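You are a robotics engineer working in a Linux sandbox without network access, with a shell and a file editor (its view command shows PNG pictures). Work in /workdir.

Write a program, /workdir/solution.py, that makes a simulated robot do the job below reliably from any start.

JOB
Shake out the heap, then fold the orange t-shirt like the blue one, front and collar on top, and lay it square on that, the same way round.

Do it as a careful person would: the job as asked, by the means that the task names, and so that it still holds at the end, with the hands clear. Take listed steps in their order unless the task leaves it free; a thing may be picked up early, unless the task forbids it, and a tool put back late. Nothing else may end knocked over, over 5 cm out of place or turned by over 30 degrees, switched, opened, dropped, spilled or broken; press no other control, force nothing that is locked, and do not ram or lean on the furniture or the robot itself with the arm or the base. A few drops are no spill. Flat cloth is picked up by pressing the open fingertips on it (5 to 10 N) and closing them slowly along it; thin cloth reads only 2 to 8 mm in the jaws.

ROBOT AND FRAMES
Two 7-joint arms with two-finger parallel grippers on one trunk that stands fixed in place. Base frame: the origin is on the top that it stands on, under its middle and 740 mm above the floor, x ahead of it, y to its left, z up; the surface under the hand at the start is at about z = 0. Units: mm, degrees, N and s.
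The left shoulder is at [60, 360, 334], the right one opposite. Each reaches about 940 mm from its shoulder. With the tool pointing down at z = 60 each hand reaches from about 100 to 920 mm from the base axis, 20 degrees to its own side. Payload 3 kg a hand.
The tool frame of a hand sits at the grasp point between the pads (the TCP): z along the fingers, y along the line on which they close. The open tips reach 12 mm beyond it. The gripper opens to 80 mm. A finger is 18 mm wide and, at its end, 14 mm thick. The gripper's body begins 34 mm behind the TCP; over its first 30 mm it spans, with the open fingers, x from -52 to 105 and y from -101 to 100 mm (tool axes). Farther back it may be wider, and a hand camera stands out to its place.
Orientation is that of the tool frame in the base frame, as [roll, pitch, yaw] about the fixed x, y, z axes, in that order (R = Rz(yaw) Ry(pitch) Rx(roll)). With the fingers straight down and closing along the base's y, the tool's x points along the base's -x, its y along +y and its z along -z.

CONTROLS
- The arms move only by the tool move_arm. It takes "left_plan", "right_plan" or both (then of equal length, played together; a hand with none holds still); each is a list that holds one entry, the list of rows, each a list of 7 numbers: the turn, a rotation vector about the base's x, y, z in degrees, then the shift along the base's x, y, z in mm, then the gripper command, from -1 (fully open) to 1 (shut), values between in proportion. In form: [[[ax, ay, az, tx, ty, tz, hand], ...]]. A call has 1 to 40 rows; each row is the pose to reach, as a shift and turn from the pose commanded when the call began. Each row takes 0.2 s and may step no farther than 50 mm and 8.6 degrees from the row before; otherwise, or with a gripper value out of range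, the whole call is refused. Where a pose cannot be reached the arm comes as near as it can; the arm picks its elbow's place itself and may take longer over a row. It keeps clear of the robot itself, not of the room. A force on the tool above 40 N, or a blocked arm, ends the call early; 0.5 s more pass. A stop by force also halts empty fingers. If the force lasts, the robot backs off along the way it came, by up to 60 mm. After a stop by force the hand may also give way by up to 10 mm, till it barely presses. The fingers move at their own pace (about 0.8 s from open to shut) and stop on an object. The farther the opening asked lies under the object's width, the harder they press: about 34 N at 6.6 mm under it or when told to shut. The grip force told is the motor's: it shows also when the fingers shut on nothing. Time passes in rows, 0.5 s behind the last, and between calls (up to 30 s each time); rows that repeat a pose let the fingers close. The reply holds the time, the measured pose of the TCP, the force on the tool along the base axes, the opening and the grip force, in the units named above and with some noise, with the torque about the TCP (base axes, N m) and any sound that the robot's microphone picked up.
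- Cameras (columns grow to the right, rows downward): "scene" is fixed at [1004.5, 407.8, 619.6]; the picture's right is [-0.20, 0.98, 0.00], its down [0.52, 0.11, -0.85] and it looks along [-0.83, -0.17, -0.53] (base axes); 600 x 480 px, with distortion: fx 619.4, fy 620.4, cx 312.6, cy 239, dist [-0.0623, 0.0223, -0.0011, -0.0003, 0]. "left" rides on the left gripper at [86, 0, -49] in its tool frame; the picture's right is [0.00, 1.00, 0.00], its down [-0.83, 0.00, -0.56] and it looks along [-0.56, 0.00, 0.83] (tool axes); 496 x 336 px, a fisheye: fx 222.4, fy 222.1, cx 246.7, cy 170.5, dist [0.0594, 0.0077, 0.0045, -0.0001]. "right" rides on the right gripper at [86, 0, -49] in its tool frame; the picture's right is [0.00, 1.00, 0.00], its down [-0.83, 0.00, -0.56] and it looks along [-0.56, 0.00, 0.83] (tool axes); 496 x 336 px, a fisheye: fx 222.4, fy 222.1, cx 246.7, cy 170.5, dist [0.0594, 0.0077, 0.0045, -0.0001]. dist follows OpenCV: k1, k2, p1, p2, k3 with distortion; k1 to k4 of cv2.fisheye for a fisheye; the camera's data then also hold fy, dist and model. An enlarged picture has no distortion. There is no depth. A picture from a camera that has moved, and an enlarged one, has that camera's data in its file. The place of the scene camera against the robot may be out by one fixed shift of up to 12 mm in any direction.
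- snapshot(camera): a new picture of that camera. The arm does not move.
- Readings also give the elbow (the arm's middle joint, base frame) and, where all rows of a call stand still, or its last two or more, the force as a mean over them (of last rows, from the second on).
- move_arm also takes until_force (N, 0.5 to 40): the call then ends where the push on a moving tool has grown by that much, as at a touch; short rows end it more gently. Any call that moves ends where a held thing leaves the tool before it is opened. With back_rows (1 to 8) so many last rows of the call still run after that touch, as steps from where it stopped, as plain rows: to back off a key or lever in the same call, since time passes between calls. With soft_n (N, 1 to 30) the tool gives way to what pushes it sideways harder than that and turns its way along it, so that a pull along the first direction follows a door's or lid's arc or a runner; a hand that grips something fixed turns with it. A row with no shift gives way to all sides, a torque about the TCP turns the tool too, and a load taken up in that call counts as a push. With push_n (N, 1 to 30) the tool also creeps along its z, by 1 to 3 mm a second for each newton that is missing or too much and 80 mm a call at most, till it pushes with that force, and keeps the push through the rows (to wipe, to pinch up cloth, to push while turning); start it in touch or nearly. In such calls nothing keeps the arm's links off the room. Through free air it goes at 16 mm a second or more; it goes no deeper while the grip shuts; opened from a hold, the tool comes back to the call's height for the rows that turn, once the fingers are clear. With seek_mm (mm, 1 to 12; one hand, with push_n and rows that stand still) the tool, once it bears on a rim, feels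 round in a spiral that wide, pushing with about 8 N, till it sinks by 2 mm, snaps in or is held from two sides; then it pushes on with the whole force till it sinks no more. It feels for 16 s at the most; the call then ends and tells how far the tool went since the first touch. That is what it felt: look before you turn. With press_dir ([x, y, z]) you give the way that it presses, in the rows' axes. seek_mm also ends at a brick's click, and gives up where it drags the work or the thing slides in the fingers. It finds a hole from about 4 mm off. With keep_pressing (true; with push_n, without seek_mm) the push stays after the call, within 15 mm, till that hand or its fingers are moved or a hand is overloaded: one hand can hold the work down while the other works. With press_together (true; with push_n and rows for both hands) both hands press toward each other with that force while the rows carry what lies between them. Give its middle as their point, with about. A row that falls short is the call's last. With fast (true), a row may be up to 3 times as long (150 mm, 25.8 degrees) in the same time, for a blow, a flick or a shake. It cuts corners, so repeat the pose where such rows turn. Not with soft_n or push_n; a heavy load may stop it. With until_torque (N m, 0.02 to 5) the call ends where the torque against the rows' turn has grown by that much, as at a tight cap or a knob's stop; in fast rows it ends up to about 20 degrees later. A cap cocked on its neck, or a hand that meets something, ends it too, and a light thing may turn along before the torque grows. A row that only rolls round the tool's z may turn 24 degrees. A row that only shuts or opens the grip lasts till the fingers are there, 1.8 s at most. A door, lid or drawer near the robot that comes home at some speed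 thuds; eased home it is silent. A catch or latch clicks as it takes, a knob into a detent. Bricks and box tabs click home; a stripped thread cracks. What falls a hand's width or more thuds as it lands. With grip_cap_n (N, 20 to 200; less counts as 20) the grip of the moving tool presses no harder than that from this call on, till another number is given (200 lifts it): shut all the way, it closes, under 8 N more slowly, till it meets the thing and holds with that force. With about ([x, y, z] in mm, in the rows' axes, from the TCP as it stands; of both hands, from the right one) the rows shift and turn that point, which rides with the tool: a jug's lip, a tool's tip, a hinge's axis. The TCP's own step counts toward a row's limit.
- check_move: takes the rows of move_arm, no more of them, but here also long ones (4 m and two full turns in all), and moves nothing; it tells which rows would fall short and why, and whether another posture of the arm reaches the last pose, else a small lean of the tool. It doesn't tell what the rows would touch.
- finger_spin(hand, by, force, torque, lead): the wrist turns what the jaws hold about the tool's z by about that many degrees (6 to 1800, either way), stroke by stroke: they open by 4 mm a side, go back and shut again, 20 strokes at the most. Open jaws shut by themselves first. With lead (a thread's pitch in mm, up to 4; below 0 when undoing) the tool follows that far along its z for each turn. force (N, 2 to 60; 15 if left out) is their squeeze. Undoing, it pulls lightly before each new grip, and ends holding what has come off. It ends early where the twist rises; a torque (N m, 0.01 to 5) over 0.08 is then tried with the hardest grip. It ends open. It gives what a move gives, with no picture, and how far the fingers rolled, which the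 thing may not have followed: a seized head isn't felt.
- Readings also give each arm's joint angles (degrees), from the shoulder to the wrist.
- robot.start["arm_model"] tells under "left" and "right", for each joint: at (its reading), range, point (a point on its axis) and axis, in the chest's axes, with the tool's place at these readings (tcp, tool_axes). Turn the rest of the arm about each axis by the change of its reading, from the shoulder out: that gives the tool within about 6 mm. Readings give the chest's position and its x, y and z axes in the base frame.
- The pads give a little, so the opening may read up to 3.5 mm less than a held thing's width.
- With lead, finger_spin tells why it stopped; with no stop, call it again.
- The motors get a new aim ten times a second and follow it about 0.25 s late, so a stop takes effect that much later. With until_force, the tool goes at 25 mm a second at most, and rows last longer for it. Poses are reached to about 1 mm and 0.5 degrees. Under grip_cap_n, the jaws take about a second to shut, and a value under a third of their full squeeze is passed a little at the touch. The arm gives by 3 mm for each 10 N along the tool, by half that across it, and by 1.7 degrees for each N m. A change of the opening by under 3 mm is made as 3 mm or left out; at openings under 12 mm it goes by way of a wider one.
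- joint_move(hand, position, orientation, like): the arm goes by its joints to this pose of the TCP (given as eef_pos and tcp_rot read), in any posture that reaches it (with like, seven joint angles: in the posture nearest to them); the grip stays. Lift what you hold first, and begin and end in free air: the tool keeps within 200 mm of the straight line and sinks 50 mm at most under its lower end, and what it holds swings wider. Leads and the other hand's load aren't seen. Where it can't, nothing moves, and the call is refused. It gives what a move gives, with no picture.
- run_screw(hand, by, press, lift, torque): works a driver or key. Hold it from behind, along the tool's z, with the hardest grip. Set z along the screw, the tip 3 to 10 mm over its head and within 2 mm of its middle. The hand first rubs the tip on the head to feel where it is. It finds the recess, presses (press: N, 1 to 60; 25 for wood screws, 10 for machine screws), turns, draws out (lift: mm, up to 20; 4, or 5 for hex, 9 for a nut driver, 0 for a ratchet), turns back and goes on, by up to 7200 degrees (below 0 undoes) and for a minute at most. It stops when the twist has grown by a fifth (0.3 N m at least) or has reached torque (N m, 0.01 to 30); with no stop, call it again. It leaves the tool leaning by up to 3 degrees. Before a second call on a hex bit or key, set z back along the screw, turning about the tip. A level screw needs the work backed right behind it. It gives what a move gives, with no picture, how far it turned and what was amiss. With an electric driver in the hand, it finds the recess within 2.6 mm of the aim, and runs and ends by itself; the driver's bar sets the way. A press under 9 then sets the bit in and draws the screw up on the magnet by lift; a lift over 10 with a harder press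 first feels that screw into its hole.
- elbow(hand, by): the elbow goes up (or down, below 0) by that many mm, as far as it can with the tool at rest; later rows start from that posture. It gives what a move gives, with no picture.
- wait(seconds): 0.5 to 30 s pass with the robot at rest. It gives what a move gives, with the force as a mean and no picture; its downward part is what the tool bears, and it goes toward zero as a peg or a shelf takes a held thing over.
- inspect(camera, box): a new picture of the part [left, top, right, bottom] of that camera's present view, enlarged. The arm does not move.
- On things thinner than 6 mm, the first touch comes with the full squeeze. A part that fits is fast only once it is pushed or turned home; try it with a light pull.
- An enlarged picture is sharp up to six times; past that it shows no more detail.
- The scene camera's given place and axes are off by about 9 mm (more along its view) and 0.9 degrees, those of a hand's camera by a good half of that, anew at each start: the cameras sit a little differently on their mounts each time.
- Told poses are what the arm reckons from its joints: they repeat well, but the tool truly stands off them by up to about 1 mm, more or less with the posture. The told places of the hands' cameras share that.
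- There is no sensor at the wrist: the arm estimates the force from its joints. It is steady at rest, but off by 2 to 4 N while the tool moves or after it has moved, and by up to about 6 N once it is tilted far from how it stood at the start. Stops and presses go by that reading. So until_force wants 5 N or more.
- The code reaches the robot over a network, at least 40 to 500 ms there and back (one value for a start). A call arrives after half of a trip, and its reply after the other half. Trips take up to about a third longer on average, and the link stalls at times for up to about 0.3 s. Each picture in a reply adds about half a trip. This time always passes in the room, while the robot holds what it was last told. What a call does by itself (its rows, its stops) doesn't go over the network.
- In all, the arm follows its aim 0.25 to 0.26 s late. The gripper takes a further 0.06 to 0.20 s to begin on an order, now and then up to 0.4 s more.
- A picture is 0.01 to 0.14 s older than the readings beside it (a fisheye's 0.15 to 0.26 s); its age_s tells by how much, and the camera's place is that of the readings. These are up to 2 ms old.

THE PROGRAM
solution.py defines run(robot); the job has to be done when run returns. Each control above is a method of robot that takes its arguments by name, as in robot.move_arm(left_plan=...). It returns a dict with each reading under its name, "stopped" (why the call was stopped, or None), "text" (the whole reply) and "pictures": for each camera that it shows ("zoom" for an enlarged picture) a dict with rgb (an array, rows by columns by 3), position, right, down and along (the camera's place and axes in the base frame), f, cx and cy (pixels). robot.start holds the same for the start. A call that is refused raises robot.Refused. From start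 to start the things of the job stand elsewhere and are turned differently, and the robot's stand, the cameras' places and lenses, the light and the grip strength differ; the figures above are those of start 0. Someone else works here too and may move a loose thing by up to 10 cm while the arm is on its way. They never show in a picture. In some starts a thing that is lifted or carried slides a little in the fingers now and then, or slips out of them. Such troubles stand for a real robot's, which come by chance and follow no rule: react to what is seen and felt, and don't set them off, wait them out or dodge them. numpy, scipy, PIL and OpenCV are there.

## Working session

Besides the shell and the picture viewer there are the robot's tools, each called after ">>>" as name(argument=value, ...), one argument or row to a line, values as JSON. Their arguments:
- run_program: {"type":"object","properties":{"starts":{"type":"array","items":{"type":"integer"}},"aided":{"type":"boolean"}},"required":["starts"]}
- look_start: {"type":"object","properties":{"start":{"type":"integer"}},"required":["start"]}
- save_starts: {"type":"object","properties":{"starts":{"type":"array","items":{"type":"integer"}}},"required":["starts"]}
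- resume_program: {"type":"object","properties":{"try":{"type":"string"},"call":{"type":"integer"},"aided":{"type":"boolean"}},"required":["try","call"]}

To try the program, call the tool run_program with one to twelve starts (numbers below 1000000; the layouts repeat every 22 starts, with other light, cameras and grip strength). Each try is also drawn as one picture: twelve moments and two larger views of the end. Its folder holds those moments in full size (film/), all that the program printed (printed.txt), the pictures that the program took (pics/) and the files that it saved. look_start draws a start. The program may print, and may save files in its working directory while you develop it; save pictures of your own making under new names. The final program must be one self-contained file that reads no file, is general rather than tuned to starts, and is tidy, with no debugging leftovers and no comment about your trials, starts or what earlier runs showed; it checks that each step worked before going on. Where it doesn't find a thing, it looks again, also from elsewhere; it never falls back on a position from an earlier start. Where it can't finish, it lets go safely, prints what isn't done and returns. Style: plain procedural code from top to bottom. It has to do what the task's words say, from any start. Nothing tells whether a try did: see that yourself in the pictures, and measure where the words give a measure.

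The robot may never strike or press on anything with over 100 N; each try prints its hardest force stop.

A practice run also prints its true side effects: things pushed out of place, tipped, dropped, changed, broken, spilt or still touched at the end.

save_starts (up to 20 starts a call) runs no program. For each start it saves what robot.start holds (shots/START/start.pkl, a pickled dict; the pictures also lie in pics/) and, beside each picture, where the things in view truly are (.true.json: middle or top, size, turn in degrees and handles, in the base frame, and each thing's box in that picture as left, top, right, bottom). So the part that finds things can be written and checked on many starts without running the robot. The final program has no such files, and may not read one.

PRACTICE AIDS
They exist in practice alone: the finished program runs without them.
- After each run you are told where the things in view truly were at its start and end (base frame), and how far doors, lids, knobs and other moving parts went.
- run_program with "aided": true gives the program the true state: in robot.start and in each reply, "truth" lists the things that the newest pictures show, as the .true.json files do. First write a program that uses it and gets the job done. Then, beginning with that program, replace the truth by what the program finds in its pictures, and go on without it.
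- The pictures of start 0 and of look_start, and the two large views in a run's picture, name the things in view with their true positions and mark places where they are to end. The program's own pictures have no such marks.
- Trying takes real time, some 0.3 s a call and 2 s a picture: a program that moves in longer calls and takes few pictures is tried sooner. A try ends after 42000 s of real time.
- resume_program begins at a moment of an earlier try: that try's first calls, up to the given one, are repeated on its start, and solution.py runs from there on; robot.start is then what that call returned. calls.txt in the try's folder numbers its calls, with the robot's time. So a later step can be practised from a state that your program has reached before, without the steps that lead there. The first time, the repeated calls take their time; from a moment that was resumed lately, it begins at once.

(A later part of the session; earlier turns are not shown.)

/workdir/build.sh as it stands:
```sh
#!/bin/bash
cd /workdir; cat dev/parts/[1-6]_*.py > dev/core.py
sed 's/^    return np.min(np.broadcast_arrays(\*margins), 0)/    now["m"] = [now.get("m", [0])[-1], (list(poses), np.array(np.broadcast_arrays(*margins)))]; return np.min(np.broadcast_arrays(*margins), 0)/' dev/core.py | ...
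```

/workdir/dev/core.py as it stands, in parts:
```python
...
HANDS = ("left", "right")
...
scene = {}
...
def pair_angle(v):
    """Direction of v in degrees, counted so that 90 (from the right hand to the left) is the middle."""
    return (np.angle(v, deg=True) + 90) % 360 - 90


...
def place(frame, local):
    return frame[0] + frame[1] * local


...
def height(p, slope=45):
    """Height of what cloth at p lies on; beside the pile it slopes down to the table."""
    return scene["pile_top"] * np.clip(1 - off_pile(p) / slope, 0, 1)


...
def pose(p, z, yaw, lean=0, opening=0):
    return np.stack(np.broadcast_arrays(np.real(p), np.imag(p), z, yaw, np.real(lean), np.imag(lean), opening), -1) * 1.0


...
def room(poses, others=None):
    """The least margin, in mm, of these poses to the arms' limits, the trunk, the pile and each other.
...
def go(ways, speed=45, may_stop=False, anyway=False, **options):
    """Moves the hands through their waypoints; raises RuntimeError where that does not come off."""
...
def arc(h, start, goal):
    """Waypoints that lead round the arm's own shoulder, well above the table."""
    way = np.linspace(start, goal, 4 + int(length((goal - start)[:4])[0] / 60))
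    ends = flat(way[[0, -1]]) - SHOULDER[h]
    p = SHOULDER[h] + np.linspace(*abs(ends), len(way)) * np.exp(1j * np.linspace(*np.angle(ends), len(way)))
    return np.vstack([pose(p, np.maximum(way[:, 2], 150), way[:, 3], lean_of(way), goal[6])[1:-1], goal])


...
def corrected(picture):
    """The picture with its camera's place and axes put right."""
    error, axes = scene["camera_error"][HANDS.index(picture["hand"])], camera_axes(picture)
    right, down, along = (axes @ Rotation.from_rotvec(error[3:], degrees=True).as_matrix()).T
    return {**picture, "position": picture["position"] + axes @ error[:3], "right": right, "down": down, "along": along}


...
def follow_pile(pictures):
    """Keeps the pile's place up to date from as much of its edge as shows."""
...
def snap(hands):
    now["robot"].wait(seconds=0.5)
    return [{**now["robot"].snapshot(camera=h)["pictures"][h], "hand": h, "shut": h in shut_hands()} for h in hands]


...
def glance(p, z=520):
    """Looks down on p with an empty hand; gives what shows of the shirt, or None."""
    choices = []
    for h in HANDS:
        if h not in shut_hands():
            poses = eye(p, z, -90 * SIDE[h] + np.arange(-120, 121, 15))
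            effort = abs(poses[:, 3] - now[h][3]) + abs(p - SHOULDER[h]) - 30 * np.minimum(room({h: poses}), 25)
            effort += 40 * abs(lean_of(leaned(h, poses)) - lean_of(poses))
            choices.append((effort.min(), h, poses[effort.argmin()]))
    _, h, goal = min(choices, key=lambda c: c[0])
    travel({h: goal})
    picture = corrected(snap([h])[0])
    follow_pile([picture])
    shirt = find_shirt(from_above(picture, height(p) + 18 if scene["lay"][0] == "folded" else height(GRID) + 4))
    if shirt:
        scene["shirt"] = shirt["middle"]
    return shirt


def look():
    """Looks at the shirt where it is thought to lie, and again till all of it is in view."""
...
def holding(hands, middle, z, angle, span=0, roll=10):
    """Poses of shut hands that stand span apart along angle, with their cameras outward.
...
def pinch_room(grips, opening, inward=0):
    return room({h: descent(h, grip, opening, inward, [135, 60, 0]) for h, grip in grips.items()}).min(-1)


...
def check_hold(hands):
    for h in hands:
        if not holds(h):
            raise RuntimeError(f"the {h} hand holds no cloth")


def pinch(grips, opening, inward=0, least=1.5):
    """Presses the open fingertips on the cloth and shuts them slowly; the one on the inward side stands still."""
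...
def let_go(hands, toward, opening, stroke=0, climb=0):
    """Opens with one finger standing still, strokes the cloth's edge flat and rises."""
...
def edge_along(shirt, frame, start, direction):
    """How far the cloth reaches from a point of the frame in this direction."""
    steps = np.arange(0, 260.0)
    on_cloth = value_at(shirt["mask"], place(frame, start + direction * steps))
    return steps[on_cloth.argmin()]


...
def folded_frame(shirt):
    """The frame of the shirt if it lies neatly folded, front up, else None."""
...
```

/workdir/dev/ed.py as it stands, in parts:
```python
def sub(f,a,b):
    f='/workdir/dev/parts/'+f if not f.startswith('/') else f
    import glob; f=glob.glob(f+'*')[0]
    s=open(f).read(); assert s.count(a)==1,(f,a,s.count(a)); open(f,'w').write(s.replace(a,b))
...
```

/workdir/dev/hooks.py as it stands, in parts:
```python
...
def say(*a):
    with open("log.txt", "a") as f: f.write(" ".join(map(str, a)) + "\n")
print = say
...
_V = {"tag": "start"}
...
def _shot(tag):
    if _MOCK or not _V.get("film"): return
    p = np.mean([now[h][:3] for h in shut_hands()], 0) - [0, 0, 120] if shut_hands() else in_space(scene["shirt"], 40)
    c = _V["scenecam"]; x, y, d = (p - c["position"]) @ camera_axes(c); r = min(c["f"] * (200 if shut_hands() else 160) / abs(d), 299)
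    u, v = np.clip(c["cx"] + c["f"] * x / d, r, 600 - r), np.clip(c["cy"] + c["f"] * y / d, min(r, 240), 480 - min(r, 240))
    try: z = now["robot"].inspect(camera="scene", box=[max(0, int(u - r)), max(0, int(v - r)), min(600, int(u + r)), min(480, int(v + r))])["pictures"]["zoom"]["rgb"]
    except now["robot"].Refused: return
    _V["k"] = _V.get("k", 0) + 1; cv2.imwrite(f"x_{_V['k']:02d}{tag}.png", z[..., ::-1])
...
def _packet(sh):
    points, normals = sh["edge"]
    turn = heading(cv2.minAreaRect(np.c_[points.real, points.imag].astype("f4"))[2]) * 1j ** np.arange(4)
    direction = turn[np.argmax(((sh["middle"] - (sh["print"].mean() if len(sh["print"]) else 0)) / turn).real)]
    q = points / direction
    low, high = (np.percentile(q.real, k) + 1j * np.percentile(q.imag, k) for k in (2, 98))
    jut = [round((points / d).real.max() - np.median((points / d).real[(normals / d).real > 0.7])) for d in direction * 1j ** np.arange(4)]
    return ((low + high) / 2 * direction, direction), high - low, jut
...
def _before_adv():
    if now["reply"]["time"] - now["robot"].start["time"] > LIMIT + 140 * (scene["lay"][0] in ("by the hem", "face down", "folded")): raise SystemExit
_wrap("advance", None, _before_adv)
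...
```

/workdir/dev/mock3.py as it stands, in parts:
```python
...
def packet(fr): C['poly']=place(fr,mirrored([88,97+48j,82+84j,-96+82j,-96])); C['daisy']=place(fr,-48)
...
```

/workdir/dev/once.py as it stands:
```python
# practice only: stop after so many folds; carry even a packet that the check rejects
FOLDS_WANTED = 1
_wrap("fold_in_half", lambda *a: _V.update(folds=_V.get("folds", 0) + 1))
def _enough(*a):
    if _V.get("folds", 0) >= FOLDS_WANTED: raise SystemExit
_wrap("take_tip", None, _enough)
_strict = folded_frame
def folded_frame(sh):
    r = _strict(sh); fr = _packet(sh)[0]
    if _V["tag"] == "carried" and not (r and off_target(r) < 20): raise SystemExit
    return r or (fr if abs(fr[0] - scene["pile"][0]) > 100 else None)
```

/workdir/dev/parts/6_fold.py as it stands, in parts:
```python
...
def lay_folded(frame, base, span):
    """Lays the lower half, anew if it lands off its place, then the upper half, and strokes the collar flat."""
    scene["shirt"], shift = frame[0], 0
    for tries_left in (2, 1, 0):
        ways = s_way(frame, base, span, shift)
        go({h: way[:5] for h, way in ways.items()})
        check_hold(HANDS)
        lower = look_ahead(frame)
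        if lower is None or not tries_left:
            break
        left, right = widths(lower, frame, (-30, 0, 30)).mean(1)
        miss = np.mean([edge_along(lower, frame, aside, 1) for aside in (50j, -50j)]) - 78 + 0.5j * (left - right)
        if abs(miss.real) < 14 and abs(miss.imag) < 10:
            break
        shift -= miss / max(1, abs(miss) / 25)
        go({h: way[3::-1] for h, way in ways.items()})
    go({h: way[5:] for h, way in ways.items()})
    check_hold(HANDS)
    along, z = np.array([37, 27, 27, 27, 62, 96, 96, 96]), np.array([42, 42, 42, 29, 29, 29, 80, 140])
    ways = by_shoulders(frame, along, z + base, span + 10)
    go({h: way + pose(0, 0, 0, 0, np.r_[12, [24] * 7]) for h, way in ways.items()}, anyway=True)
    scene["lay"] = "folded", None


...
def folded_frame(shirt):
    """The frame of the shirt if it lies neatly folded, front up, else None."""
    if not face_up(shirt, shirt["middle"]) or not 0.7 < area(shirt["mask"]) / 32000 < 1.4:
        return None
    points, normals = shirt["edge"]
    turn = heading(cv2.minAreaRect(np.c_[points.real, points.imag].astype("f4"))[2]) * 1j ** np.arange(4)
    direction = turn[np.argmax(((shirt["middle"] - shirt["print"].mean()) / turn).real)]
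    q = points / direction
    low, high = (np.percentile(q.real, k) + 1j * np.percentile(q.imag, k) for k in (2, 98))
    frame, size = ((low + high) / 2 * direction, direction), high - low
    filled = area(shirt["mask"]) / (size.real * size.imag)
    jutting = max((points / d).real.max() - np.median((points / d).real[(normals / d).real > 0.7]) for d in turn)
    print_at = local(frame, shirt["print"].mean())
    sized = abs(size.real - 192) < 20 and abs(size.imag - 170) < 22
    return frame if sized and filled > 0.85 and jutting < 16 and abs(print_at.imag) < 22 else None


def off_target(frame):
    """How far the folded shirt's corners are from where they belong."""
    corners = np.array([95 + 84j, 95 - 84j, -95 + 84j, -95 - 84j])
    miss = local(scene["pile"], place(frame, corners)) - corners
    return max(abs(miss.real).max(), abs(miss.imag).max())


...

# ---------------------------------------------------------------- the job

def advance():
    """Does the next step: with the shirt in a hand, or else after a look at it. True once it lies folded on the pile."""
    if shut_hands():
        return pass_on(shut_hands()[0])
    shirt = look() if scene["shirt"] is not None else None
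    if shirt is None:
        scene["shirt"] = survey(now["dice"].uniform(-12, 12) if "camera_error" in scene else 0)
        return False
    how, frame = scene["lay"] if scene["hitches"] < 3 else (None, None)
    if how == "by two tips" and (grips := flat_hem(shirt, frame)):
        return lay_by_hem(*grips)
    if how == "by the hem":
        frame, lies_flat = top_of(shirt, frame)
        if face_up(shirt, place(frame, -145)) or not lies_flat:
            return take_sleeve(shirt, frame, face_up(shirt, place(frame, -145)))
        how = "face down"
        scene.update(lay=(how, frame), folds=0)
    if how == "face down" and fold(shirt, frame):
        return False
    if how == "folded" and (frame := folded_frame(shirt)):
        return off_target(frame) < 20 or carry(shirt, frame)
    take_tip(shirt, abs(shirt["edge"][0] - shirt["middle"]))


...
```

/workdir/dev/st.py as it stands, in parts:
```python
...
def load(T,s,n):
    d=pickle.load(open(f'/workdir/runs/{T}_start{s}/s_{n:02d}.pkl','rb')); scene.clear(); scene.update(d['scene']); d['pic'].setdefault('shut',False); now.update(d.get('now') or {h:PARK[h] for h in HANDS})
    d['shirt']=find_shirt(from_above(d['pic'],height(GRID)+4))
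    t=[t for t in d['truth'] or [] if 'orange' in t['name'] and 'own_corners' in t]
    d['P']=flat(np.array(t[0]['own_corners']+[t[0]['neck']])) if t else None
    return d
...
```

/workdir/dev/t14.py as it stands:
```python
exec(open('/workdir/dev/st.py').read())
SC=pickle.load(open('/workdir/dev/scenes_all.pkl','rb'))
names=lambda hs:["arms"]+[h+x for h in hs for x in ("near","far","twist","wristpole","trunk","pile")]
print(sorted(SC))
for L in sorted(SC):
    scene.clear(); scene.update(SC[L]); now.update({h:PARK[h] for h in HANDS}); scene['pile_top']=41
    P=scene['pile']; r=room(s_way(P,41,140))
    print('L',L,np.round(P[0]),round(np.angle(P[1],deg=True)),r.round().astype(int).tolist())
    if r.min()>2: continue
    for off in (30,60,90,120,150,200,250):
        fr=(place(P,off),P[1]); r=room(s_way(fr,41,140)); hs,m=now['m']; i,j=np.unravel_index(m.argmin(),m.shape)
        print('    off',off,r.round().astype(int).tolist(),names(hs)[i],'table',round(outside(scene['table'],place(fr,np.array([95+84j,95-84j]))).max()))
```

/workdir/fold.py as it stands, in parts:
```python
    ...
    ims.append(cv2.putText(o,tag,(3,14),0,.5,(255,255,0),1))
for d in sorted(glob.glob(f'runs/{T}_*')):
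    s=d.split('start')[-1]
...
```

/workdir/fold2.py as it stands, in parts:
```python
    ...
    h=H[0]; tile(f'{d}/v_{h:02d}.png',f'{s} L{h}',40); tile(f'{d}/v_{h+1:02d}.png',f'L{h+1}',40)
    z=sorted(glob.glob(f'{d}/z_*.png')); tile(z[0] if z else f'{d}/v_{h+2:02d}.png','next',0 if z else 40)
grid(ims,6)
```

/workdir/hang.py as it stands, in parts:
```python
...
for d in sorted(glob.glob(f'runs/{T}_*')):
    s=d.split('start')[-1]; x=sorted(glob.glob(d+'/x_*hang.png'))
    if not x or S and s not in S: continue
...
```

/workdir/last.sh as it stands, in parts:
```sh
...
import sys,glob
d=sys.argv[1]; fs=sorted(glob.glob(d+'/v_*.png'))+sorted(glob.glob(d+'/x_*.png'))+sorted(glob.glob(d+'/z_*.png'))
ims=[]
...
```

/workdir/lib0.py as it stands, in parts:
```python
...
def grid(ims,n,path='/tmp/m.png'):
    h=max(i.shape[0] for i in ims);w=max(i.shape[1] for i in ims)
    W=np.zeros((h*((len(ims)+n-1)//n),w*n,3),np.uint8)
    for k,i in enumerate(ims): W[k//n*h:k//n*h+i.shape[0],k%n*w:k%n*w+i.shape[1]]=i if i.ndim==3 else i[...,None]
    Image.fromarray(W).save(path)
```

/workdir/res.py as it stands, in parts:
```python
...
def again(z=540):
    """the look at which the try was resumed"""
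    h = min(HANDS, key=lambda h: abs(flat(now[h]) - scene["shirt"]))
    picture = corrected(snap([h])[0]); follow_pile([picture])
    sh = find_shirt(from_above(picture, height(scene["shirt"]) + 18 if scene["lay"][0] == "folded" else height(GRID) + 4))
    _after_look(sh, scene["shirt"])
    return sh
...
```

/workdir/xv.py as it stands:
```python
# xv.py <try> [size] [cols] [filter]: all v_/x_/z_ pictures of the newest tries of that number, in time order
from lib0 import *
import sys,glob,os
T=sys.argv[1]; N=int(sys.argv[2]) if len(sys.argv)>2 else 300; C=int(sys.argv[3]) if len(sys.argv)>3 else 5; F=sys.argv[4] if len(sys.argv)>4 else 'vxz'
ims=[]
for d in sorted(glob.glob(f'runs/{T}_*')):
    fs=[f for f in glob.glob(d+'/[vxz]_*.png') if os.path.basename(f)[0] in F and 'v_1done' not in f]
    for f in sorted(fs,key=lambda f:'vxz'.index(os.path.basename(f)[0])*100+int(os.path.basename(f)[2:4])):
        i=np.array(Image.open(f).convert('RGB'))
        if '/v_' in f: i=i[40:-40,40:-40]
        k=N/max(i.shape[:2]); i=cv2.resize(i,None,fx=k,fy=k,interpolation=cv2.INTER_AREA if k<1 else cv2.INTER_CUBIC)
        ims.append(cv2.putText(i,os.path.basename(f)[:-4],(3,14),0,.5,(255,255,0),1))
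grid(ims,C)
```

```bash
cd /workdir && cat > dev/x46.py <<'EOF'
def carry(shirt, frame):
    back = OPEN + INS - edge_along(shirt, frame, 0, -1)
    hang = edge_along(shirt, frame, 0, 1) - back
    sweep = np.radians([15, 40, 65, 90, 90])
    radius = hang * (1 - SAG * np.sin(2 * sweep)) + np.array([0, 0, 0, 0, 60])
    along, z = back + hang - radius * np.cos(sweep) + AHEAD * np.sin(sweep), radius * np.sin(sweep) + 15
    start, pile = place(frame, back), scene["pile"]
    p = np.r_[place(frame, back + np.array(UP)), place(pile, np.r_[along[::-1], back])]
    z = np.r_[height(start) + np.array([50, 90, 140, 200, 250]), scene["pile_top"] + np.r_[z[::-1], ENDZ]]
    choices = []
    for h in HANDS:
        for first in pair_angle(frame[1] * np.array([1j, -1j])):
            for full_turn in (-360, 0, 360):
                turn = np.angle(pile[1] / frame[1], deg=True) + full_turn
                grips = holding([h], start, 0, first)
                way = holding([h], p, z, first + turn * (np.arange(11) > 4))
                spare = min(pinch_room(grips, OPEN, frame[1]), room(way).min(), 30)
                choices.append((spare - abs(turn) / 50, grips, way))
    spare, grips, way = max(choices, key=lambda c: c[0])
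    say("carry", round(spare), back, hang)
    pinch(grips, OPEN, frame[1], 3)
    go({h: w[:3] for h, w in way.items()}); _shot("lift")
    go({h: w[3:5] for h, w in way.items()}); _shot("hang")
    go({h: w[5:6] for h, w in way.items()}, 30); _shot("hang")
    go({h: w[6:] for h, w in way.items()})
    check_hold(grips)
    scene["shirt"] = pile[0]
    let_go(grips, -pile[1], OPEN, STROKE)
def experiment():
    sh = again(); fr = _packet(sh)[0]
    carry(sh, fr); _V["tag"] = "carried"
    folded_frame(look())
EOF
echo 'OPEN, INS, SAG, STROKE, ENDZ, AHEAD, UP = 44, 2, 0.05, 0, 27, 0, [0, 0, 10, 40, 60]' > /tmp/p.py; python3 res.py 045:1132:3 -- dev/x46.py /tmp/p.py
```

```text
1282 dev/core.py
045_start1132 call 108
```

>>> resume_program(
  try="045_start1132",
  call=108,
  aided=true,
)

```text
start 1132: the program ran to its end; ended at 243 s after 18 calls; force stops 0; side effects: none; picture: runs/048_start1132/film.png
truly, at the start (base frame, mm): orange t-shirt middle [363.0, 434.0, 33.0], its own corners (two of the hem, then the upper outer ends) [[416.0, 344.0, 3.0], [404.0, 433.0, 1.0], [422.0, 515.0, 4.0], [277.0, 381.0, 1.0]], the middle of its top edge [305.0, 517.0, 11.0], 23% lying open; folded blue t-shirt middle [584.0, 299.0, 30.0], turned 175.0 degrees; folded yellow t-shirt middle [589.0, 294.0, 10.0], turned 172.0 degrees; sewing board middle [592.0, 130.0, -157.0], turned -90.0 degrees
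truly, at the end (base frame, mm): orange t-shirt middle [577.0, 297.0, 55.0], its own corners (two of the hem, then the upper outer ends) [[551.0, 238.0, 65.0], [569.0, 259.0, 56.0], [572.0, 279.0, 68.0], [570.0, 231.0, 61.0]], the middle of its top edge [560.0, 194.0, 31.0], 28% lying open; folded blue t-shirt middle [584.0, 299.0, 30.0], turned 175.0 degrees
```

```bash
cd /workdir && tail -n +3 runs/048_start1132/log.txt | cut -c1-330; rm runs/048_start1132/v_01.png; python3 xv.py 048 280 5
```

```text
carry 25 -58.0 162.0
   pinch t=227 c=6 l[425, 44, 18, -90, 0, 0] op 6.0 [z18.8 F9 [z19.9 F5
   release t=236 c=13 l[583, 354, 68, -5, 0, 0] op 5.3
   blue at (584,299) [175.0]
L2 t=241 c=17 real=153 step=carried mid (574,291) area 33 print 4081 whole True held []
   folded OK size (205,185) fill 0.88 jut [6, 7, 6, 4] at (3,-2)@-4 9
   true [[[61, -23, 65], [38, -6, 56], [18, -5, 68], [66, -3, 61], [104, -10, 31], [0, -2, 55]]] [([[-101, -64, 59], [85, -97, 40], [108, 74, 60], [-87, 72, 52]], 81.0, 0.28)] [([584.0, 299.0, 30.0], 175.0)] (579,297)@-95
end t=241 c=18 real=154
```

View /tmp/m.png

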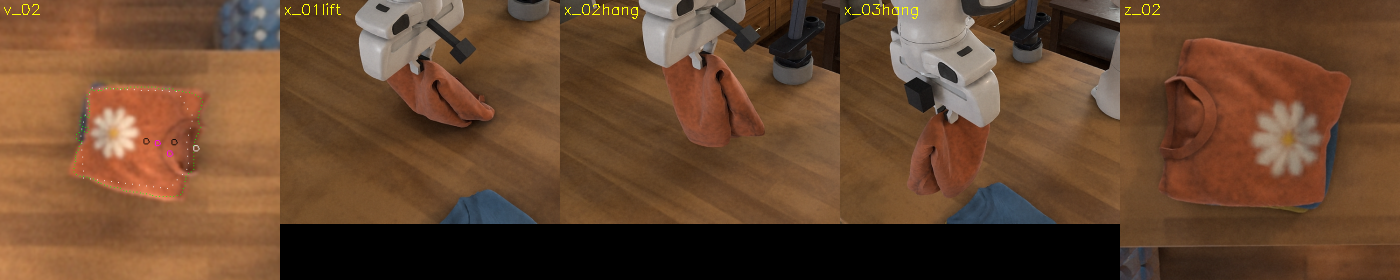

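```bash
cd /workdir && echo 'OPEN, INS, SAG, STROKE, ENDZ, AHEAD, UP = 44, 2, 0.0, 30, 27, 15, [-10, -20, -20, 0, 40]' > /tmp/p.py; python3 res.py 045:1132:3 -- dev/x46.py /tmp/p.py
```

```text
1282 dev/core.py
045_start1132 call 108
```

>>> resume_program(
  try="045_start1132",
  call=108,
  aided=true,
)

```text
start 1132: the program ran to its end; ended at 243 s after 18 calls; force stops 0; side effects: none; picture: runs/049_start1132/film.png
truly, at the start (base frame, mm): orange t-shirt middle [363.0, 434.0, 33.0], its own corners (two of the hem, then the upper outer ends) [[416.0, 344.0, 3.0], [404.0, 433.0, 1.0], [422.0, 515.0, 4.0], [277.0, 381.0, 1.0]], the middle of its top edge [305.0, 517.0, 11.0], 23% lying open; folded blue t-shirt middle [584.0, 299.0, 30.0], turned 175.0 degrees; folded yellow t-shirt middle [589.0, 294.0, 10.0], turned 172.0 degrees; sewing board middle [592.0, 130.0, -157.0], turned -90.0 degrees
truly, at the end (base frame, mm): orange t-shirt middle [578.0, 306.0, 55.0], its own corners (two of the hem, then the upper outer ends) [[549.0, 241.0, 61.0], [573.0, 267.0, 55.0], [571.0, 283.0, 67.0], [574.0, 238.0, 65.0]], the middle of its top edge [559.0, 204.0, 42.0], 29% lying open; folded blue t-shirt middle [584.0, 299.0, 30.0], turned 175.0 degrees
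```

```bash
cd /workdir && tail -n +3 runs/049_start1132/log.txt | cut -c1-330; rm runs/049_start1132/v_01.png; echo 'OPEN, INS, SAG, STROKE, ENDZ, AHEAD, UP = 56, 2, 0.03, 15, 27, 8, [0, 0, 0, 20, 40]' > /tmp/p.py; python3 res.py 045:1132:3 -- dev/x46.py /tmp/p.py
```

```text
carry 25 -58.0 162.0
   pinch t=227 c=6 l[425, 44, 18, -90, 0, 0] op 6.0 [z18.8 F9 [z19.9 F6
   release t=236 c=13 l[583, 354, 68, -5, 0, 0] op 5.3
   blue at (584,299) [175.0]
L2 t=242 c=17 real=154 step=carried mid (575,300) area 33 print 3975 whole True held []
   folded OK size (200,190) fill 0.88 jut [9, 9, 2, 2] at (-2,2)@-11 21
   true [[[58, -25, 61], [30, -3, 55], [14, -6, 67], [59, 0, 65], [94, -12, 42], [-9, -1, 55]]] [([[-112, -65, 54], [69, -100, 47], [92, 79, 60], [-89, 75, 53]], 81.0, 0.29)] [([584.0, 299.0, 30.0], 175.0)] (579,297)@-95
end t=242 c=18 real=155
1282 dev/core.py
045_start1132 call 108
```

>>> resume_program(
  try="045_start1132",
  call=108,
  aided=true,
)

```text
start 1132: the program ran to its end; ended at 243 s after 18 calls; force stops 0; side effects: none; picture: runs/050_start1132/film.png
truly, at the start (base frame, mm): orange t-shirt middle [363.0, 434.0, 33.0], its own corners (two of the hem, then the upper outer ends) [[416.0, 344.0, 3.0], [404.0, 433.0, 1.0], [422.0, 515.0, 4.0], [277.0, 381.0, 1.0]], the middle of its top edge [305.0, 517.0, 11.0], 23% lying open; folded blue t-shirt middle [584.0, 299.0, 30.0], turned 175.0 degrees; folded yellow t-shirt middle [589.0, 294.0, 10.0], turned 172.0 degrees; sewing board middle [592.0, 130.0, -157.0], turned -90.0 degrees
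truly, at the end (base frame, mm): orange t-shirt middle [579.0, 313.0, 56.0], its own corners (two of the hem, then the upper outer ends) [[559.0, 253.0, 58.0], [580.0, 282.0, 49.0], [576.0, 291.0, 60.0], [579.0, 247.0, 61.0]], the middle of its top edge [569.0, 201.0, 41.0], 29% lying open; folded blue t-shirt middle [584.0, 299.0, 30.0], turned 175.0 degrees
```

```bash
cd /workdir && tail -n +3 runs/050_start1132/log.txt | cut -c1-330; cat > cm.py <<'EOF'
# cm.py tries... : hang, top view and zoom of carry trials
from lib0 import *
import sys,glob
ims=[]
for T in sys.argv[1:]:
    d=glob.glob(f'runs/{T}_*')[0]
    for f in (sorted(glob.glob(d+'/x_*hang.png'))[-1], sorted(glob.glob(d+'/v_*.png'))[-1], sorted(glob.glob(d+'/z_*.png'))[-1]):
        i=np.array(Image.open(f).convert('RGB'))
        if '/v_' in f: i=i[70:-70,70:-70]
        o=np.zeros((250,250,3),'u1'); k=250/max(i.shape[:2]); i=cv2.resize(i,None,fx=k,fy=k,interpolation=cv2.INTER_AREA); o[:i.shape[0],:i.shape[1]]=i[:250,:250]
        ims.append(cv2.putText(o,T,(3,14),0,.5,(255,255,0),1))
grid(ims,6)
EOF
python3 cm.py 049 050
```

```text
carry 25 -46.0 150.0
   pinch t=227 c=6 l[413, 44, 19, -90, 0, 0] op 7.6 [z20.2 F5 STOP [z19.9 F8
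   release t=237 c=13 l[582, 343, 68, -5, 0, 0] op 6.9
   blue at (584,299) [175.0]
L2 t=242 c=17 real=160 step=carried mid (576,300) area 33 print 3694 whole True held []
   folded OK size (205,190) fill 0.85 jut [10, 11, 4, 4] at (-3,2)@-5 12
   true [[[45, -16, 58], [15, 3, 49], [6, -2, 60], [49, 5, 61], [96, -2, 41], [-16, -1, 56]]] [([[-112, -66, 56], [79, -90, 51], [87, 83, 56], [-101, 68, 47]], 78.0, 0.29)] [([584.0, 299.0, 30.0], 175.0)] (579,297)@-95
end t=242 c=18 real=161
```

View /tmp/m.png

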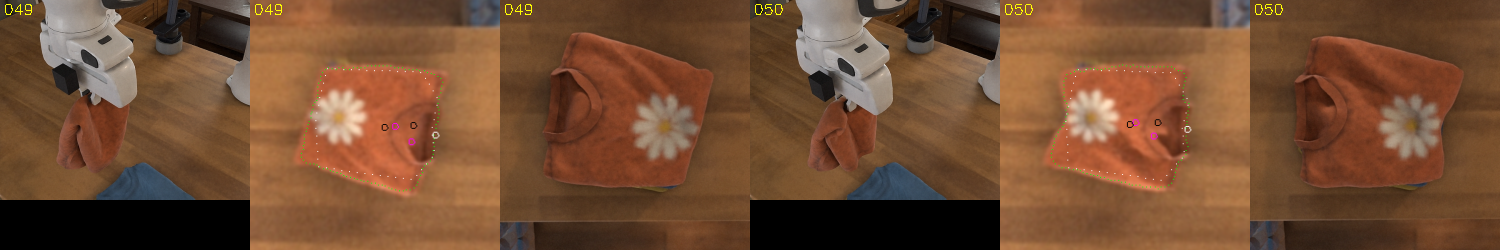

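```bash
cd /workdir && cat > /tmp/p.py <<'EOF'
OPEN, INS, SAG, STROKE, ENDZ, AHEAD, UP = 44, 2, 0.02, 30, 27, 12, [-5, -10, -10, 10, 40]
def experiment():
    sh = again(); fr = _packet(sh)[0]
    for _ in range(2):
        carry(sh, fr); _V["tag"] = "carried"
        sh = look(); folded_frame(sh); fr = _packet(sh)[0]
EOF
python3 res.py 045:1132:3 -- dev/x46.py /tmp/p.py
```

```text
1282 dev/core.py
045_start1132 call 108
```

>>> resume_program(
  try="045_start1132",
  call=108,
  aided=true,
)

```text
start 1132: the program ran to its end; ended at 267 s after 34 calls; force stops 0; side effects: none; picture: runs/051_start1132/film.png
truly, at the start (base frame, mm): orange t-shirt middle [363.0, 434.0, 33.0], its own corners (two of the hem, then the upper outer ends) [[416.0, 344.0, 3.0], [404.0, 433.0, 1.0], [422.0, 515.0, 4.0], [277.0, 381.0, 1.0]], the middle of its top edge [305.0, 517.0, 11.0], 23% lying open; folded blue t-shirt middle [584.0, 299.0, 30.0], turned 175.0 degrees; folded yellow t-shirt middle [589.0, 294.0, 10.0], turned 172.0 degrees; sewing board middle [592.0, 130.0, -157.0], turned -90.0 degrees
truly, at the end (base frame, mm): orange t-shirt middle [573.0, 300.0, 57.0], its own corners (two of the hem, then the upper outer ends) [[556.0, 246.0, 83.0], [562.0, 257.0, 66.0], [565.0, 271.0, 79.0], [579.0, 227.0, 67.0]], the middle of its top edge [563.0, 200.0, 77.0], 25% lying open; folded blue t-shirt middle [584.0, 299.0, 30.0], turned 175.0 degrees
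```

```bash
cd /workdir && tail -n +3 runs/051_start1132/log.txt | cut -c1-330; rm runs/051_start1132/v_01.png; python3 xv.py 051 250 6 vz
```

```text
carry 25 -58.0 162.0
   pinch t=227 c=6 l[425, 44, 17, -90, 0, 0] op 7.1 [z18.4 F9 [z20.9 F9
   release t=236 c=13 l[583, 354, 68, -5, 0, 0] op 6.4
   blue at (584,299) [175.0]
L2 t=242 c=17 real=159 step=carried mid (577,295) area 33 print 3750 whole True held []
   folded OK size (204,182) fill 0.89 jut [8, 9, 4, 2] at (1,2)@-4 9
   true [[[53, -13, 74], [33, -10, 57], [16, -2, 74], [65, 2, 67], [106, -6, 48], [-5, -2, 56]]] [([[-101, -73, 54], [86, -87, 52], [95, 84, 56], [-89, 72, 43]], 86.0, 0.28)] [([584.0, 299.0, 30.0], 175.0)] (579,297)@-95
carry 27 -56.0 159.0
   pinch t=254 c=22 l[589, 351, 60, -189, 0, 0] op 8.1 [z61.3 F2 STOP [z62.3 F8
   release t=261 c=29 l[583, 352, 68, -185, 0, 0] op 7.6
L3 t=266 c=33 real=298 step=carried mid (575,295) area 30 print 2931 whole True held []
   folded OK size (197,171) fill 0.88 jut [9, 9, 3, 2] at (1,-2)@7 14
   true [[[52, -18, 83], [41, -13, 66], [27, -11, 79], [69, 6, 67], [98, -8, 77], [-3, -6, 57]]] [([[-89, 58, 43], [-83, -84, 51], [89, -71, 68], [77, 85, 66]], 93.0, 0.25)] [([584.0, 299.0, 30.0], 175.0)] (579,297)@-95
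end t=266 c=34 real=299
```

View /tmp/m.png

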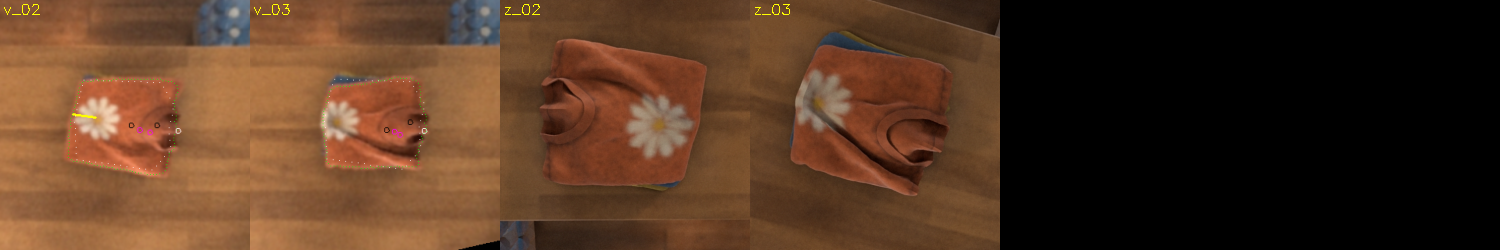

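```bash
cd /workdir
python3 - <<'EOF'
import pickle
for f in ('runs/045_start1132/s_03.pkl','runs/049_start1132/s_02.pkl'):
    d=pickle.load(open(f,'rb'))
    for t in d['truth']:
        if 'shirt' in t['name']: print({k:v for k,v in t.items()})
EOF
```

```text
{'name': 'orange t-shirt', 'centre': [375.0, 42.0, 14.0], 'corners': [[470.0, 118.0, 20.0], [279.0, 123.0, 12.0], [272.0, -36.0, 9.0], [467.0, -32.0, 12.0]], 'top_z': 37.0, 'own_corners': [[307.0, 43.0, 11.0], [329.0, 40.0, 6.0], [360.0, 42.0, 12.0], [321.0, 35.0, 20.0]], 'lies_open': 0.29, 'neck': [261.0, 39.0, 2.0]}
{'name': 'orange t-shirt', 'centre': [578.0, 306.0, 55.0], 'corners': [[523.0, 414.0, 54.0], [473.0, 236.0, 47.0], [650.0, 198.0, 60.0], [661.0, 379.0, 53.0]], 'top_z': 81.0, 'own_corners': [[549.0, 241.0, 61.0], [573.0, 267.0, 55.0], [571.0, 283.0, 67.0], [574.0, 238.0, 65.0]], 'lies_open': 0.29, 'neck': [559.0, 204.0, 42.0]}
{'name': 'folded blue t-shirt', 'centre': [584.0, 299.0, 30.0], 'size': [180.0, 199.0, 20.0], 'yaw': 175.0, 'tilt': 0, 'foot_top_z': [20.0, 41.0]}
```

```bash
cd /workdir && cat dev/ed.py && cat > /tmp/e.py <<'EOF'
exec(open('/workdir/dev/ed.py').read())
s=open('/workdir/dev/parts/6_fold.py').read()
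a=s.index('def carry('); b=s.index('# ---------------------------------------------------------------- the job')
s=s[:a]+'''def carry(shirt, frame):
    """Takes the folded shirt by the middle of its fold and lays it on the pile, collar end first.

    It keeps its shape as long as it is kept taut, so it is lifted straight up and laid along an arc.
    """
    back = 46 - edge_along(shirt, frame, 0, -1)
    hang = edge_along(shirt, frame, 0, 1) - back
    start, pile, sweep = place(frame, back), scene["pile"], np.radians([90, 90, 65, 40, 15, 0])
    p = np.r_[place(frame, back + np.array([-15, -20, 0, 40])), place(pile, back + hang * (1 - np.cos(sweep)) + 15 * np.sin(sweep))]
    z = np.r_[height(start) + np.array([70, 140, 200, 250]), scene["pile_top"] + hang * np.sin(sweep) + [75, 15, 15, 15, 15, 27]]
    choices = []
    for h in HANDS:
        for first in pair_angle(frame[1] * np.array([1j, -1j])):
            for full_turn in (-360, 0, 360):
                turn = np.angle(pile[1] / frame[1], deg=True) + full_turn
                grips = holding([h], start, 0, first)
                way = holding([h], p, z, first + turn * (np.arange(len(p)) > 3))
                spare = min(pinch_room(grips, 44, frame[1]), room(way).min(), 30)
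                choices.append((spare - abs(turn) / 50, grips, way))
    spare, grips, way = max(choices, key=lambda c: c[0])
    if spare < -8:
        raise RuntimeError("the pile is out of reach")
    pinch(grips, 44, frame[1], 4)
    scene["lay"] = None, None
    go({h: w[:5] for h, w in way.items()}, 36)
    check_hold(grips)
    follow_pile([corrected(p) for p in snap(grips)])
    moved = pose(scene["pile"][0] - pile[0], 0, 0)
    go({h: w[4:] + moved for h, w in way.items()})
    check_hold(grips)
    let_go(grips, -pile[1], 44, 30)
    scene.update(shirt=scene["pile"][0], lay=("carried", None))


'''+s[b:]
s=s.replace('''    if how == "folded" and (frame := folded_frame(shirt)):
        return off_target(frame) < 20 or carry(shirt, frame)
''','''    if how in ("folded", "carried") and (frame := folded_frame(shirt)):
        if off_target(frame) < 20:
            return True
        if how == "folded":
            return carry(shirt, frame)
''')
s=s.replace('abs(size.real - 192) < 20 and abs(size.imag - 170) < 22','abs(size.real - 198) < 20 and abs(size.imag - 181) < 20')
s=s.replace('for aside in (50j, -50j)]) - 78 +','for aside in (50j, -50j)]) - 81 +').replace('shift -= miss / max(1, abs(miss) / 25)','shift -= 0.75 * miss / max(1, abs(miss) / 30)')
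open('/workdir/dev/parts/6_fold.py','w').write(s)
sub('3_','if scene["lay"][0] == "folded" else','if scene["lay"][0] in ("folded", "carried") else')
sub('/workdir/dev/hooks.py','("by the hem", "face down", "folded")','("by the hem", "face down", "folded", "carried")')
EOF
python3 /tmp/e.py && ./build.sh dev/once.py && FACES=0 ./mockall.sh 0 1 2 10 17
```

```text
def sub(f,a,b):
    f='/workdir/dev/parts/'+f if not f.startswith('/') else f
    import glob; f=glob.glob(f+'*')[0]
    s=open(f).read(); assert s.count(a)==1,(f,a,s.count(a)); open(f,'w').write(s.replace(a,b))
def between(f,a,b,new):
    import glob; f=glob.glob('/workdir/dev/parts/'+f+'*')[0]
    s=open(f).read(); assert s.count(a)==1,(a,s.count(a)); i=s.index(a); j=s.index(b,i+1) if b else len(s); open(f,'w').write(s[:i]+new+s[j:])
1294 dev/core.py
== 0 0: start line held held tips hem sleeve folded  end t=193 c=111 real=12
== 1 0: start line held held tips hem sleeve folded carried  end t=214 c=122 real=13
== 2 0: start line held held tips hem sleeve folded carried  end t=217 c=124 real=15
== 10 0: start line held tips hem sleeve folded carried  end t=197 c=112 real=14
== 17 0:  
KeyError: 17
```

```bash
cd /workdir && ./build.sh dev/once.py
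```

```text
1294 dev/core.py
```

>>> run_program(
  starts=[1144,1145,1146,1147,1148,1149,1151,1152,1153,1156,1158,1161],
  aided=true,
)

```text
start 1144: the program ran to its end; ended at 461 s after 213 calls; force stops 0; side effects: none; picture: runs/052_start1144/film.png
truly, at the start (base frame, mm): orange t-shirt middle [400.0, 246.0, 33.0], its own corners (two of the hem, then the upper outer ends) [[334.0, 166.0, 3.0], [413.0, 207.0, 1.0], [496.0, 218.0, 4.0], [322.0, 308.0, 1.0]], the middle of its top edge [459.0, 328.0, 11.0], 23% lying open; folded blue t-shirt middle [537.0, -4.0, 30.0], turned 136.0 degrees; folded yellow t-shirt middle [536.0, -12.0, 10.0], turned 133.0 degrees
truly, at the end (base frame, mm): orange t-shirt middle [257.0, -9.0, 15.0], its own corners (two of the hem, then the upper outer ends) [[351.0, -166.0, 2.0], [390.0, 103.0, 2.0], [240.0, 150.0, 19.0], [214.0, -145.0, 8.0]], the middle of its top edge [258.0, -10.0, 13.0], 49% lying open; folded blue t-shirt middle [537.0, -4.0, 30.0], turned 136.0 degrees; folded yellow t-shirt middle [536.0, -12.0, 10.0], turned 133.0 degrees

start 1145: the program ran to its end; ended at 249 s after 132 calls; force stops 0; side effects: none; picture: runs/052_start1145/film.png
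truly, at the start (base frame, mm): orange t-shirt middle [390.0, -398.0, 33.0], its own corners (two of the hem, then the upper outer ends) [[303.0, -340.0, 3.0], [352.0, -414.0, 1.0], [372.0, -496.0, 4.0], [444.0, -313.0, 1.0]], the middle of its top edge [478.0, -447.0, 11.0], 23% lying open; folded blue t-shirt middle [181.0, -566.0, 30.0], turned 58.0 degrees; folded yellow t-shirt middle [171.0, -570.0, 10.0], turned 56.0 degrees
truly, at the end (base frame, mm): orange t-shirt middle [181.0, -561.0, 61.0], its own corners (two of the hem, then the upper outer ends) [[79.0, -527.0, 62.0], [113.0, -494.0, 58.0], [151.0, -513.0, 78.0], [172.0, -625.0, 44.0]], the middle of its top edge [149.0, -480.0, 74.0], 24% lying open; folded blue t-shirt middle [181.0, -566.0, 30.0], turned 58.0 degrees

start 1146: the program ran to its end; ended at 268 s after 135 calls; force stops 0; side effects: none; picture: runs/052_start1146/film.png
truly, at the start (base frame, mm): orange t-shirt middle [556.0, -365.0, 33.0], its own corners (two of the hem, then the upper outer ends) [[458.0, -330.0, 3.0], [523.0, -391.0, 1.0], [562.0, -465.0, 4.0], [587.0, -270.0, 1.0]], the middle of its top edge [653.0, -393.0, 11.0], 23% lying open; folded blue t-shirt middle [311.0, -499.0, 30.0], turned 44.0 degrees; folded yellow t-shirt middle [303.0, -498.0, 10.0], turned 41.0 degrees
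truly, at the end (base frame, mm): orange t-shirt middle [305.0, -488.0, 58.0], its own corners (two of the hem, then the upper outer ends) [[277.0, -419.0, 73.0], [255.0, -397.0, 29.0], [331.0, -412.0, 42.0], [253.0, -508.0, 59.0]], the middle of its top edge [248.0, -431.0, 78.0], 25% lying open; folded blue t-shirt middle [311.0, -499.0, 30.0], turned 44.0 degrees

start 1147: the program ran to its end; ended at 470 s after 227 calls; force stops 3, the hardest at 83 N; side effects: toddler tee is still touched; picture: runs/052_start1147/film.png
truly, at the start (base frame, mm): orange t-shirt middle [188.0, 156.0, 33.0], its own corners (two of the hem, then the upper outer ends) [[152.0, 58.0, 3.0], [213.0, 123.0, 1.0], [288.0, 161.0, 4.0], [93.0, 189.0, 1.0]], the middle of its top edge [216.0, 253.0, 11.0], 23% lying open; folded blue t-shirt middle [394.0, 12.0, 30.0], turned 151.0 degrees; folded yellow t-shirt middle [398.0, 2.0, 10.0], turned 148.0 degrees
truly, at the end (base frame, mm): orange t-shirt middle [145.0, -3.0, 32.0], its own corners (two of the hem, then the upper outer ends) [[177.0, -197.0, 2.0], [106.0, -145.0, 160.0], [157.0, 117.0, 8.0], [271.0, 60.0, 1.0]], the middle of its top edge [112.0, 151.0, 2.0], 51% lying open; folded blue t-shirt middle [394.0, 12.0, 30.0], turned 151.0 degrees; folded yellow t-shirt middle [398.0, 2.0, 10.0], turned 148.0 degrees

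start 1148: the program ran to its end; ended at 277 s after 130 calls; force stops 0; side effects: none; picture: runs/052_start1148/film.png
truly, at the start (base frame, mm): orange t-shirt middle [446.0, 289.0, 33.0], its own corners (two of the hem, then the upper outer ends) [[402.0, 195.0, 3.0], [469.0, 254.0, 1.0], [546.0, 286.0, 4.0], [354.0, 329.0, 1.0]], the middle of its top edge [483.0, 383.0, 11.0], 23% lying open; folded blue t-shirt middle [629.0, 104.0, 30.0], turned 130.0 degrees; folded yellow t-shirt middle [628.0, 97.0, 10.0], turned 128.0 degrees
truly, at the end (base frame, mm): orange t-shirt middle [639.0, 105.0, 54.0], its own corners (two of the hem, then the upper outer ends) [[617.0, -20.0, 38.0], [575.0, 63.0, 42.0], [598.0, 110.0, 52.0], [705.0, 88.0, 48.0]], the middle of its top edge [584.0, 85.0, 90.0], 29% lying open; folded blue t-shirt middle [629.0, 104.0, 30.0], turned 130.0 degrees

start 1149: the program ran to its end; ended at 560 s after 237 calls; force stops 1, the hardest at 49 N; side effects: none; picture: runs/052_start1149/film.png
truly, at the start (base frame, mm): orange t-shirt middle [339.0, 199.0, 33.0], its own corners (two of the hem, then the upper outer ends) [[306.0, 101.0, 3.0], [365.0, 168.0, 1.0], [438.0, 208.0, 4.0], [243.0, 228.0, 1.0]], the middle of its top edge [363.0, 297.0, 11.0], 23% lying open; folded blue t-shirt middle [514.0, -11.0, 30.0], turned 128.0 degrees; folded yellow t-shirt middle [514.0, -18.0, 10.0], turned 126.0 degrees
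truly, at the end (base frame, mm): orange t-shirt middle [242.0, 13.0, 16.0], its own corners (two of the hem, then the upper outer ends) [[321.0, 140.0, 2.0], [379.0, -122.0, 11.0], [212.0, -144.0, 17.0], [217.0, 147.0, 25.0]], the middle of its top edge [216.0, 16.0, 6.0], 45% lying open; folded blue t-shirt middle [514.0, -11.0, 30.0], turned 128.0 degrees; folded yellow t-shirt middle [514.0, -18.0, 10.0], turned 126.0 degrees

start 1151: the program ran to its end; ended at 265 s after 142 calls; force stops 0; side effects: none; picture: runs/052_start1151/film.png
truly, at the start (base frame, mm): orange t-shirt middle [332.0, 256.0, 33.0], its own corners (two of the hem, then the upper outer ends) [[314.0, 153.0, 3.0], [362.0, 228.0, 1.0], [429.0, 279.0, 4.0], [232.0, 271.0, 1.0]], the middle of its top edge [342.0, 357.0, 11.0], 23% lying open; folded blue t-shirt middle [431.0, -3.0, 30.0], turned 133.0 degrees; folded yellow t-shirt middle [431.0, -10.0, 10.0], turned 131.0 degrees
truly, at the end (base frame, mm): orange t-shirt middle [421.0, -16.0, 58.0], its own corners (two of the hem, then the upper outer ends) [[336.0, -45.0, 46.0], [390.0, -93.0, 64.0], [384.0, -13.0, 51.0], [414.0, -41.0, 54.0]], the middle of its top edge [387.0, -44.0, 88.0], 22% lying open; folded blue t-shirt middle [431.0, -3.0, 30.0], turned 134.0 degrees

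start 1152: the program ran to its end; ended at 308 s after 132 calls; force stops 0; side effects: none; picture: runs/052_start1152/film.png
truly, at the start (base frame, mm): orange t-shirt middle [370.0, 369.0, 33.0], its own corners (two of the hem, then the upper outer ends) [[306.0, 287.0, 3.0], [384.0, 330.0, 1.0], [466.0, 344.0, 4.0], [289.0, 429.0, 1.0]], the middle of its top edge [426.0, 453.0, 11.0], 23% lying open; folded blue t-shirt middle [547.0, 166.0, 30.0], turned 141.0 degrees; folded yellow t-shirt middle [549.0, 157.0, 10.0], turned 138.0 degrees
truly, at the end (base frame, mm): orange t-shirt middle [552.0, 183.0, 57.0], its own corners (two of the hem, then the upper outer ends) [[512.0, 114.0, 49.0], [462.0, 138.0, 47.0], [521.0, 164.0, 72.0], [656.0, 157.0, 33.0]], the middle of its top edge [504.0, 138.0, 83.0], 26% lying open; folded blue t-shirt middle [547.0, 166.0, 30.0], turned 141.0 degrees

start 1153: the program ran to its end; ended at 258 s after 125 calls; force stops 0; side effects: none; picture: runs/052_start1153/film.png
truly, at the start (base frame, mm): orange t-shirt middle [316.0, 286.0, 33.0], its own corners (two of the hem, then the upper outer ends) [[266.0, 194.0, 3.0], [336.0, 249.0, 1.0], [415.0, 276.0, 4.0], [227.0, 332.0, 1.0]], the middle of its top edge [358.0, 378.0, 11.0], 23% lying open; folded blue t-shirt middle [419.0, 40.0, 30.0], turned 118.0 degrees; folded yellow t-shirt middle [419.0, 36.0, 10.0], turned 115.0 degrees
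truly, at the end (base frame, mm): orange t-shirt middle [422.0, 38.0, 54.0], its own corners (two of the hem, then the upper outer ends) [[381.0, 6.0, 45.0], [412.0, 18.0, 53.0], [368.0, 126.0, 34.0], [392.0, -29.0, 51.0]], the middle of its top edge [352.0, 8.0, 59.0], 29% lying open; folded blue t-shirt middle [420.0, 37.0, 30.0], turned 117.0 degrees

start 1156: the program ran to its end; ended at 287 s after 125 calls; force stops 0; side effects: none; picture: runs/052_start1156/film.png
truly, at the start (base frame, mm): orange t-shirt middle [284.0, 293.0, 33.0], its own corners (two of the hem, then the upper outer ends) [[216.0, 214.0, 3.0], [296.0, 253.0, 1.0], [380.0, 263.0, 4.0], [207.0, 356.0, 1.0]], the middle of its top edge [345.0, 374.0, 11.0], 23% lying open; folded blue t-shirt middle [415.0, 55.0, 30.0], turned 143.0 degrees; folded yellow t-shirt middle [418.0, 45.0, 10.0], turned 140.0 degrees
truly, at the end (base frame, mm): orange t-shirt middle [411.0, 54.0, 59.0], its own corners (two of the hem, then the upper outer ends) [[402.0, -14.0, 55.0], [339.0, -8.0, 59.0], [413.0, 52.0, 65.0], [445.0, -57.0, 42.0]], the middle of its top edge [377.0, 85.0, 78.0], 25% lying open; folded blue t-shirt middle [417.0, 60.0, 30.0], turned 145.0 degrees

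start 1158: the program ran to its end; ended at 225 s after 116 calls; force stops 0; side effects: none; picture: runs/052_start1158/film.png
truly, at the start (base frame, mm): orange t-shirt middle [321.0, 176.0, 33.0], its own corners (two of the hem, then the upper outer ends) [[246.0, 104.0, 3.0], [329.0, 135.0, 1.0], [413.0, 136.0, 4.0], [250.0, 247.0, 1.0]], the middle of its top edge [389.0, 250.0, 11.0], 23% lying open; folded blue t-shirt middle [488.0, -26.0, 30.0], turned 135.0 degrees; folded yellow t-shirt middle [488.0, -34.0, 10.0], turned 133.0 degrees
truly, at the end (base frame, mm): orange t-shirt middle [494.0, -18.0, 59.0], its own corners (two of the hem, then the upper outer ends) [[492.0, -137.0, 45.0], [443.0, -65.0, 59.0], [495.0, 3.0, 64.0], [478.0, -121.0, 49.0]], the middle of its top edge [474.0, -43.0, 91.0], 24% lying open; folded blue t-shirt middle [488.0, -26.0, 30.0], turned 135.0 degrees

start 1161: the program ran to its end; ended at 258 s after 134 calls; force stops 0; side effects: none; picture: runs/052_start1161/film.png
truly, at the start (base frame, mm): orange t-shirt middle [537.0, -342.0, 33.0], its own corners (two of the hem, then the upper outer ends) [[450.0, -286.0, 3.0], [499.0, -360.0, 1.0], [520.0, -441.0, 4.0], [590.0, -257.0, 1.0]], the middle of its top edge [625.0, -391.0, 11.0], 23% lying open; folded blue t-shirt middle [363.0, -539.0, 30.0], turned 47.0 degrees; folded yellow t-shirt middle [354.0, -538.0, 10.0], turned 44.0 degrees
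truly, at the end (base frame, mm): orange t-shirt middle [359.0, -532.0, 60.0], its own corners (two of the hem, then the upper outer ends) [[265.0, -478.0, 68.0], [295.0, -432.0, 27.0], [353.0, -512.0, 73.0], [351.0, -591.0, 47.0]], the middle of its top edge [306.0, -460.0, 71.0], 25% lying open; folded blue t-shirt middle [363.0, -539.0, 30.0], turned 47.0 degrees
```

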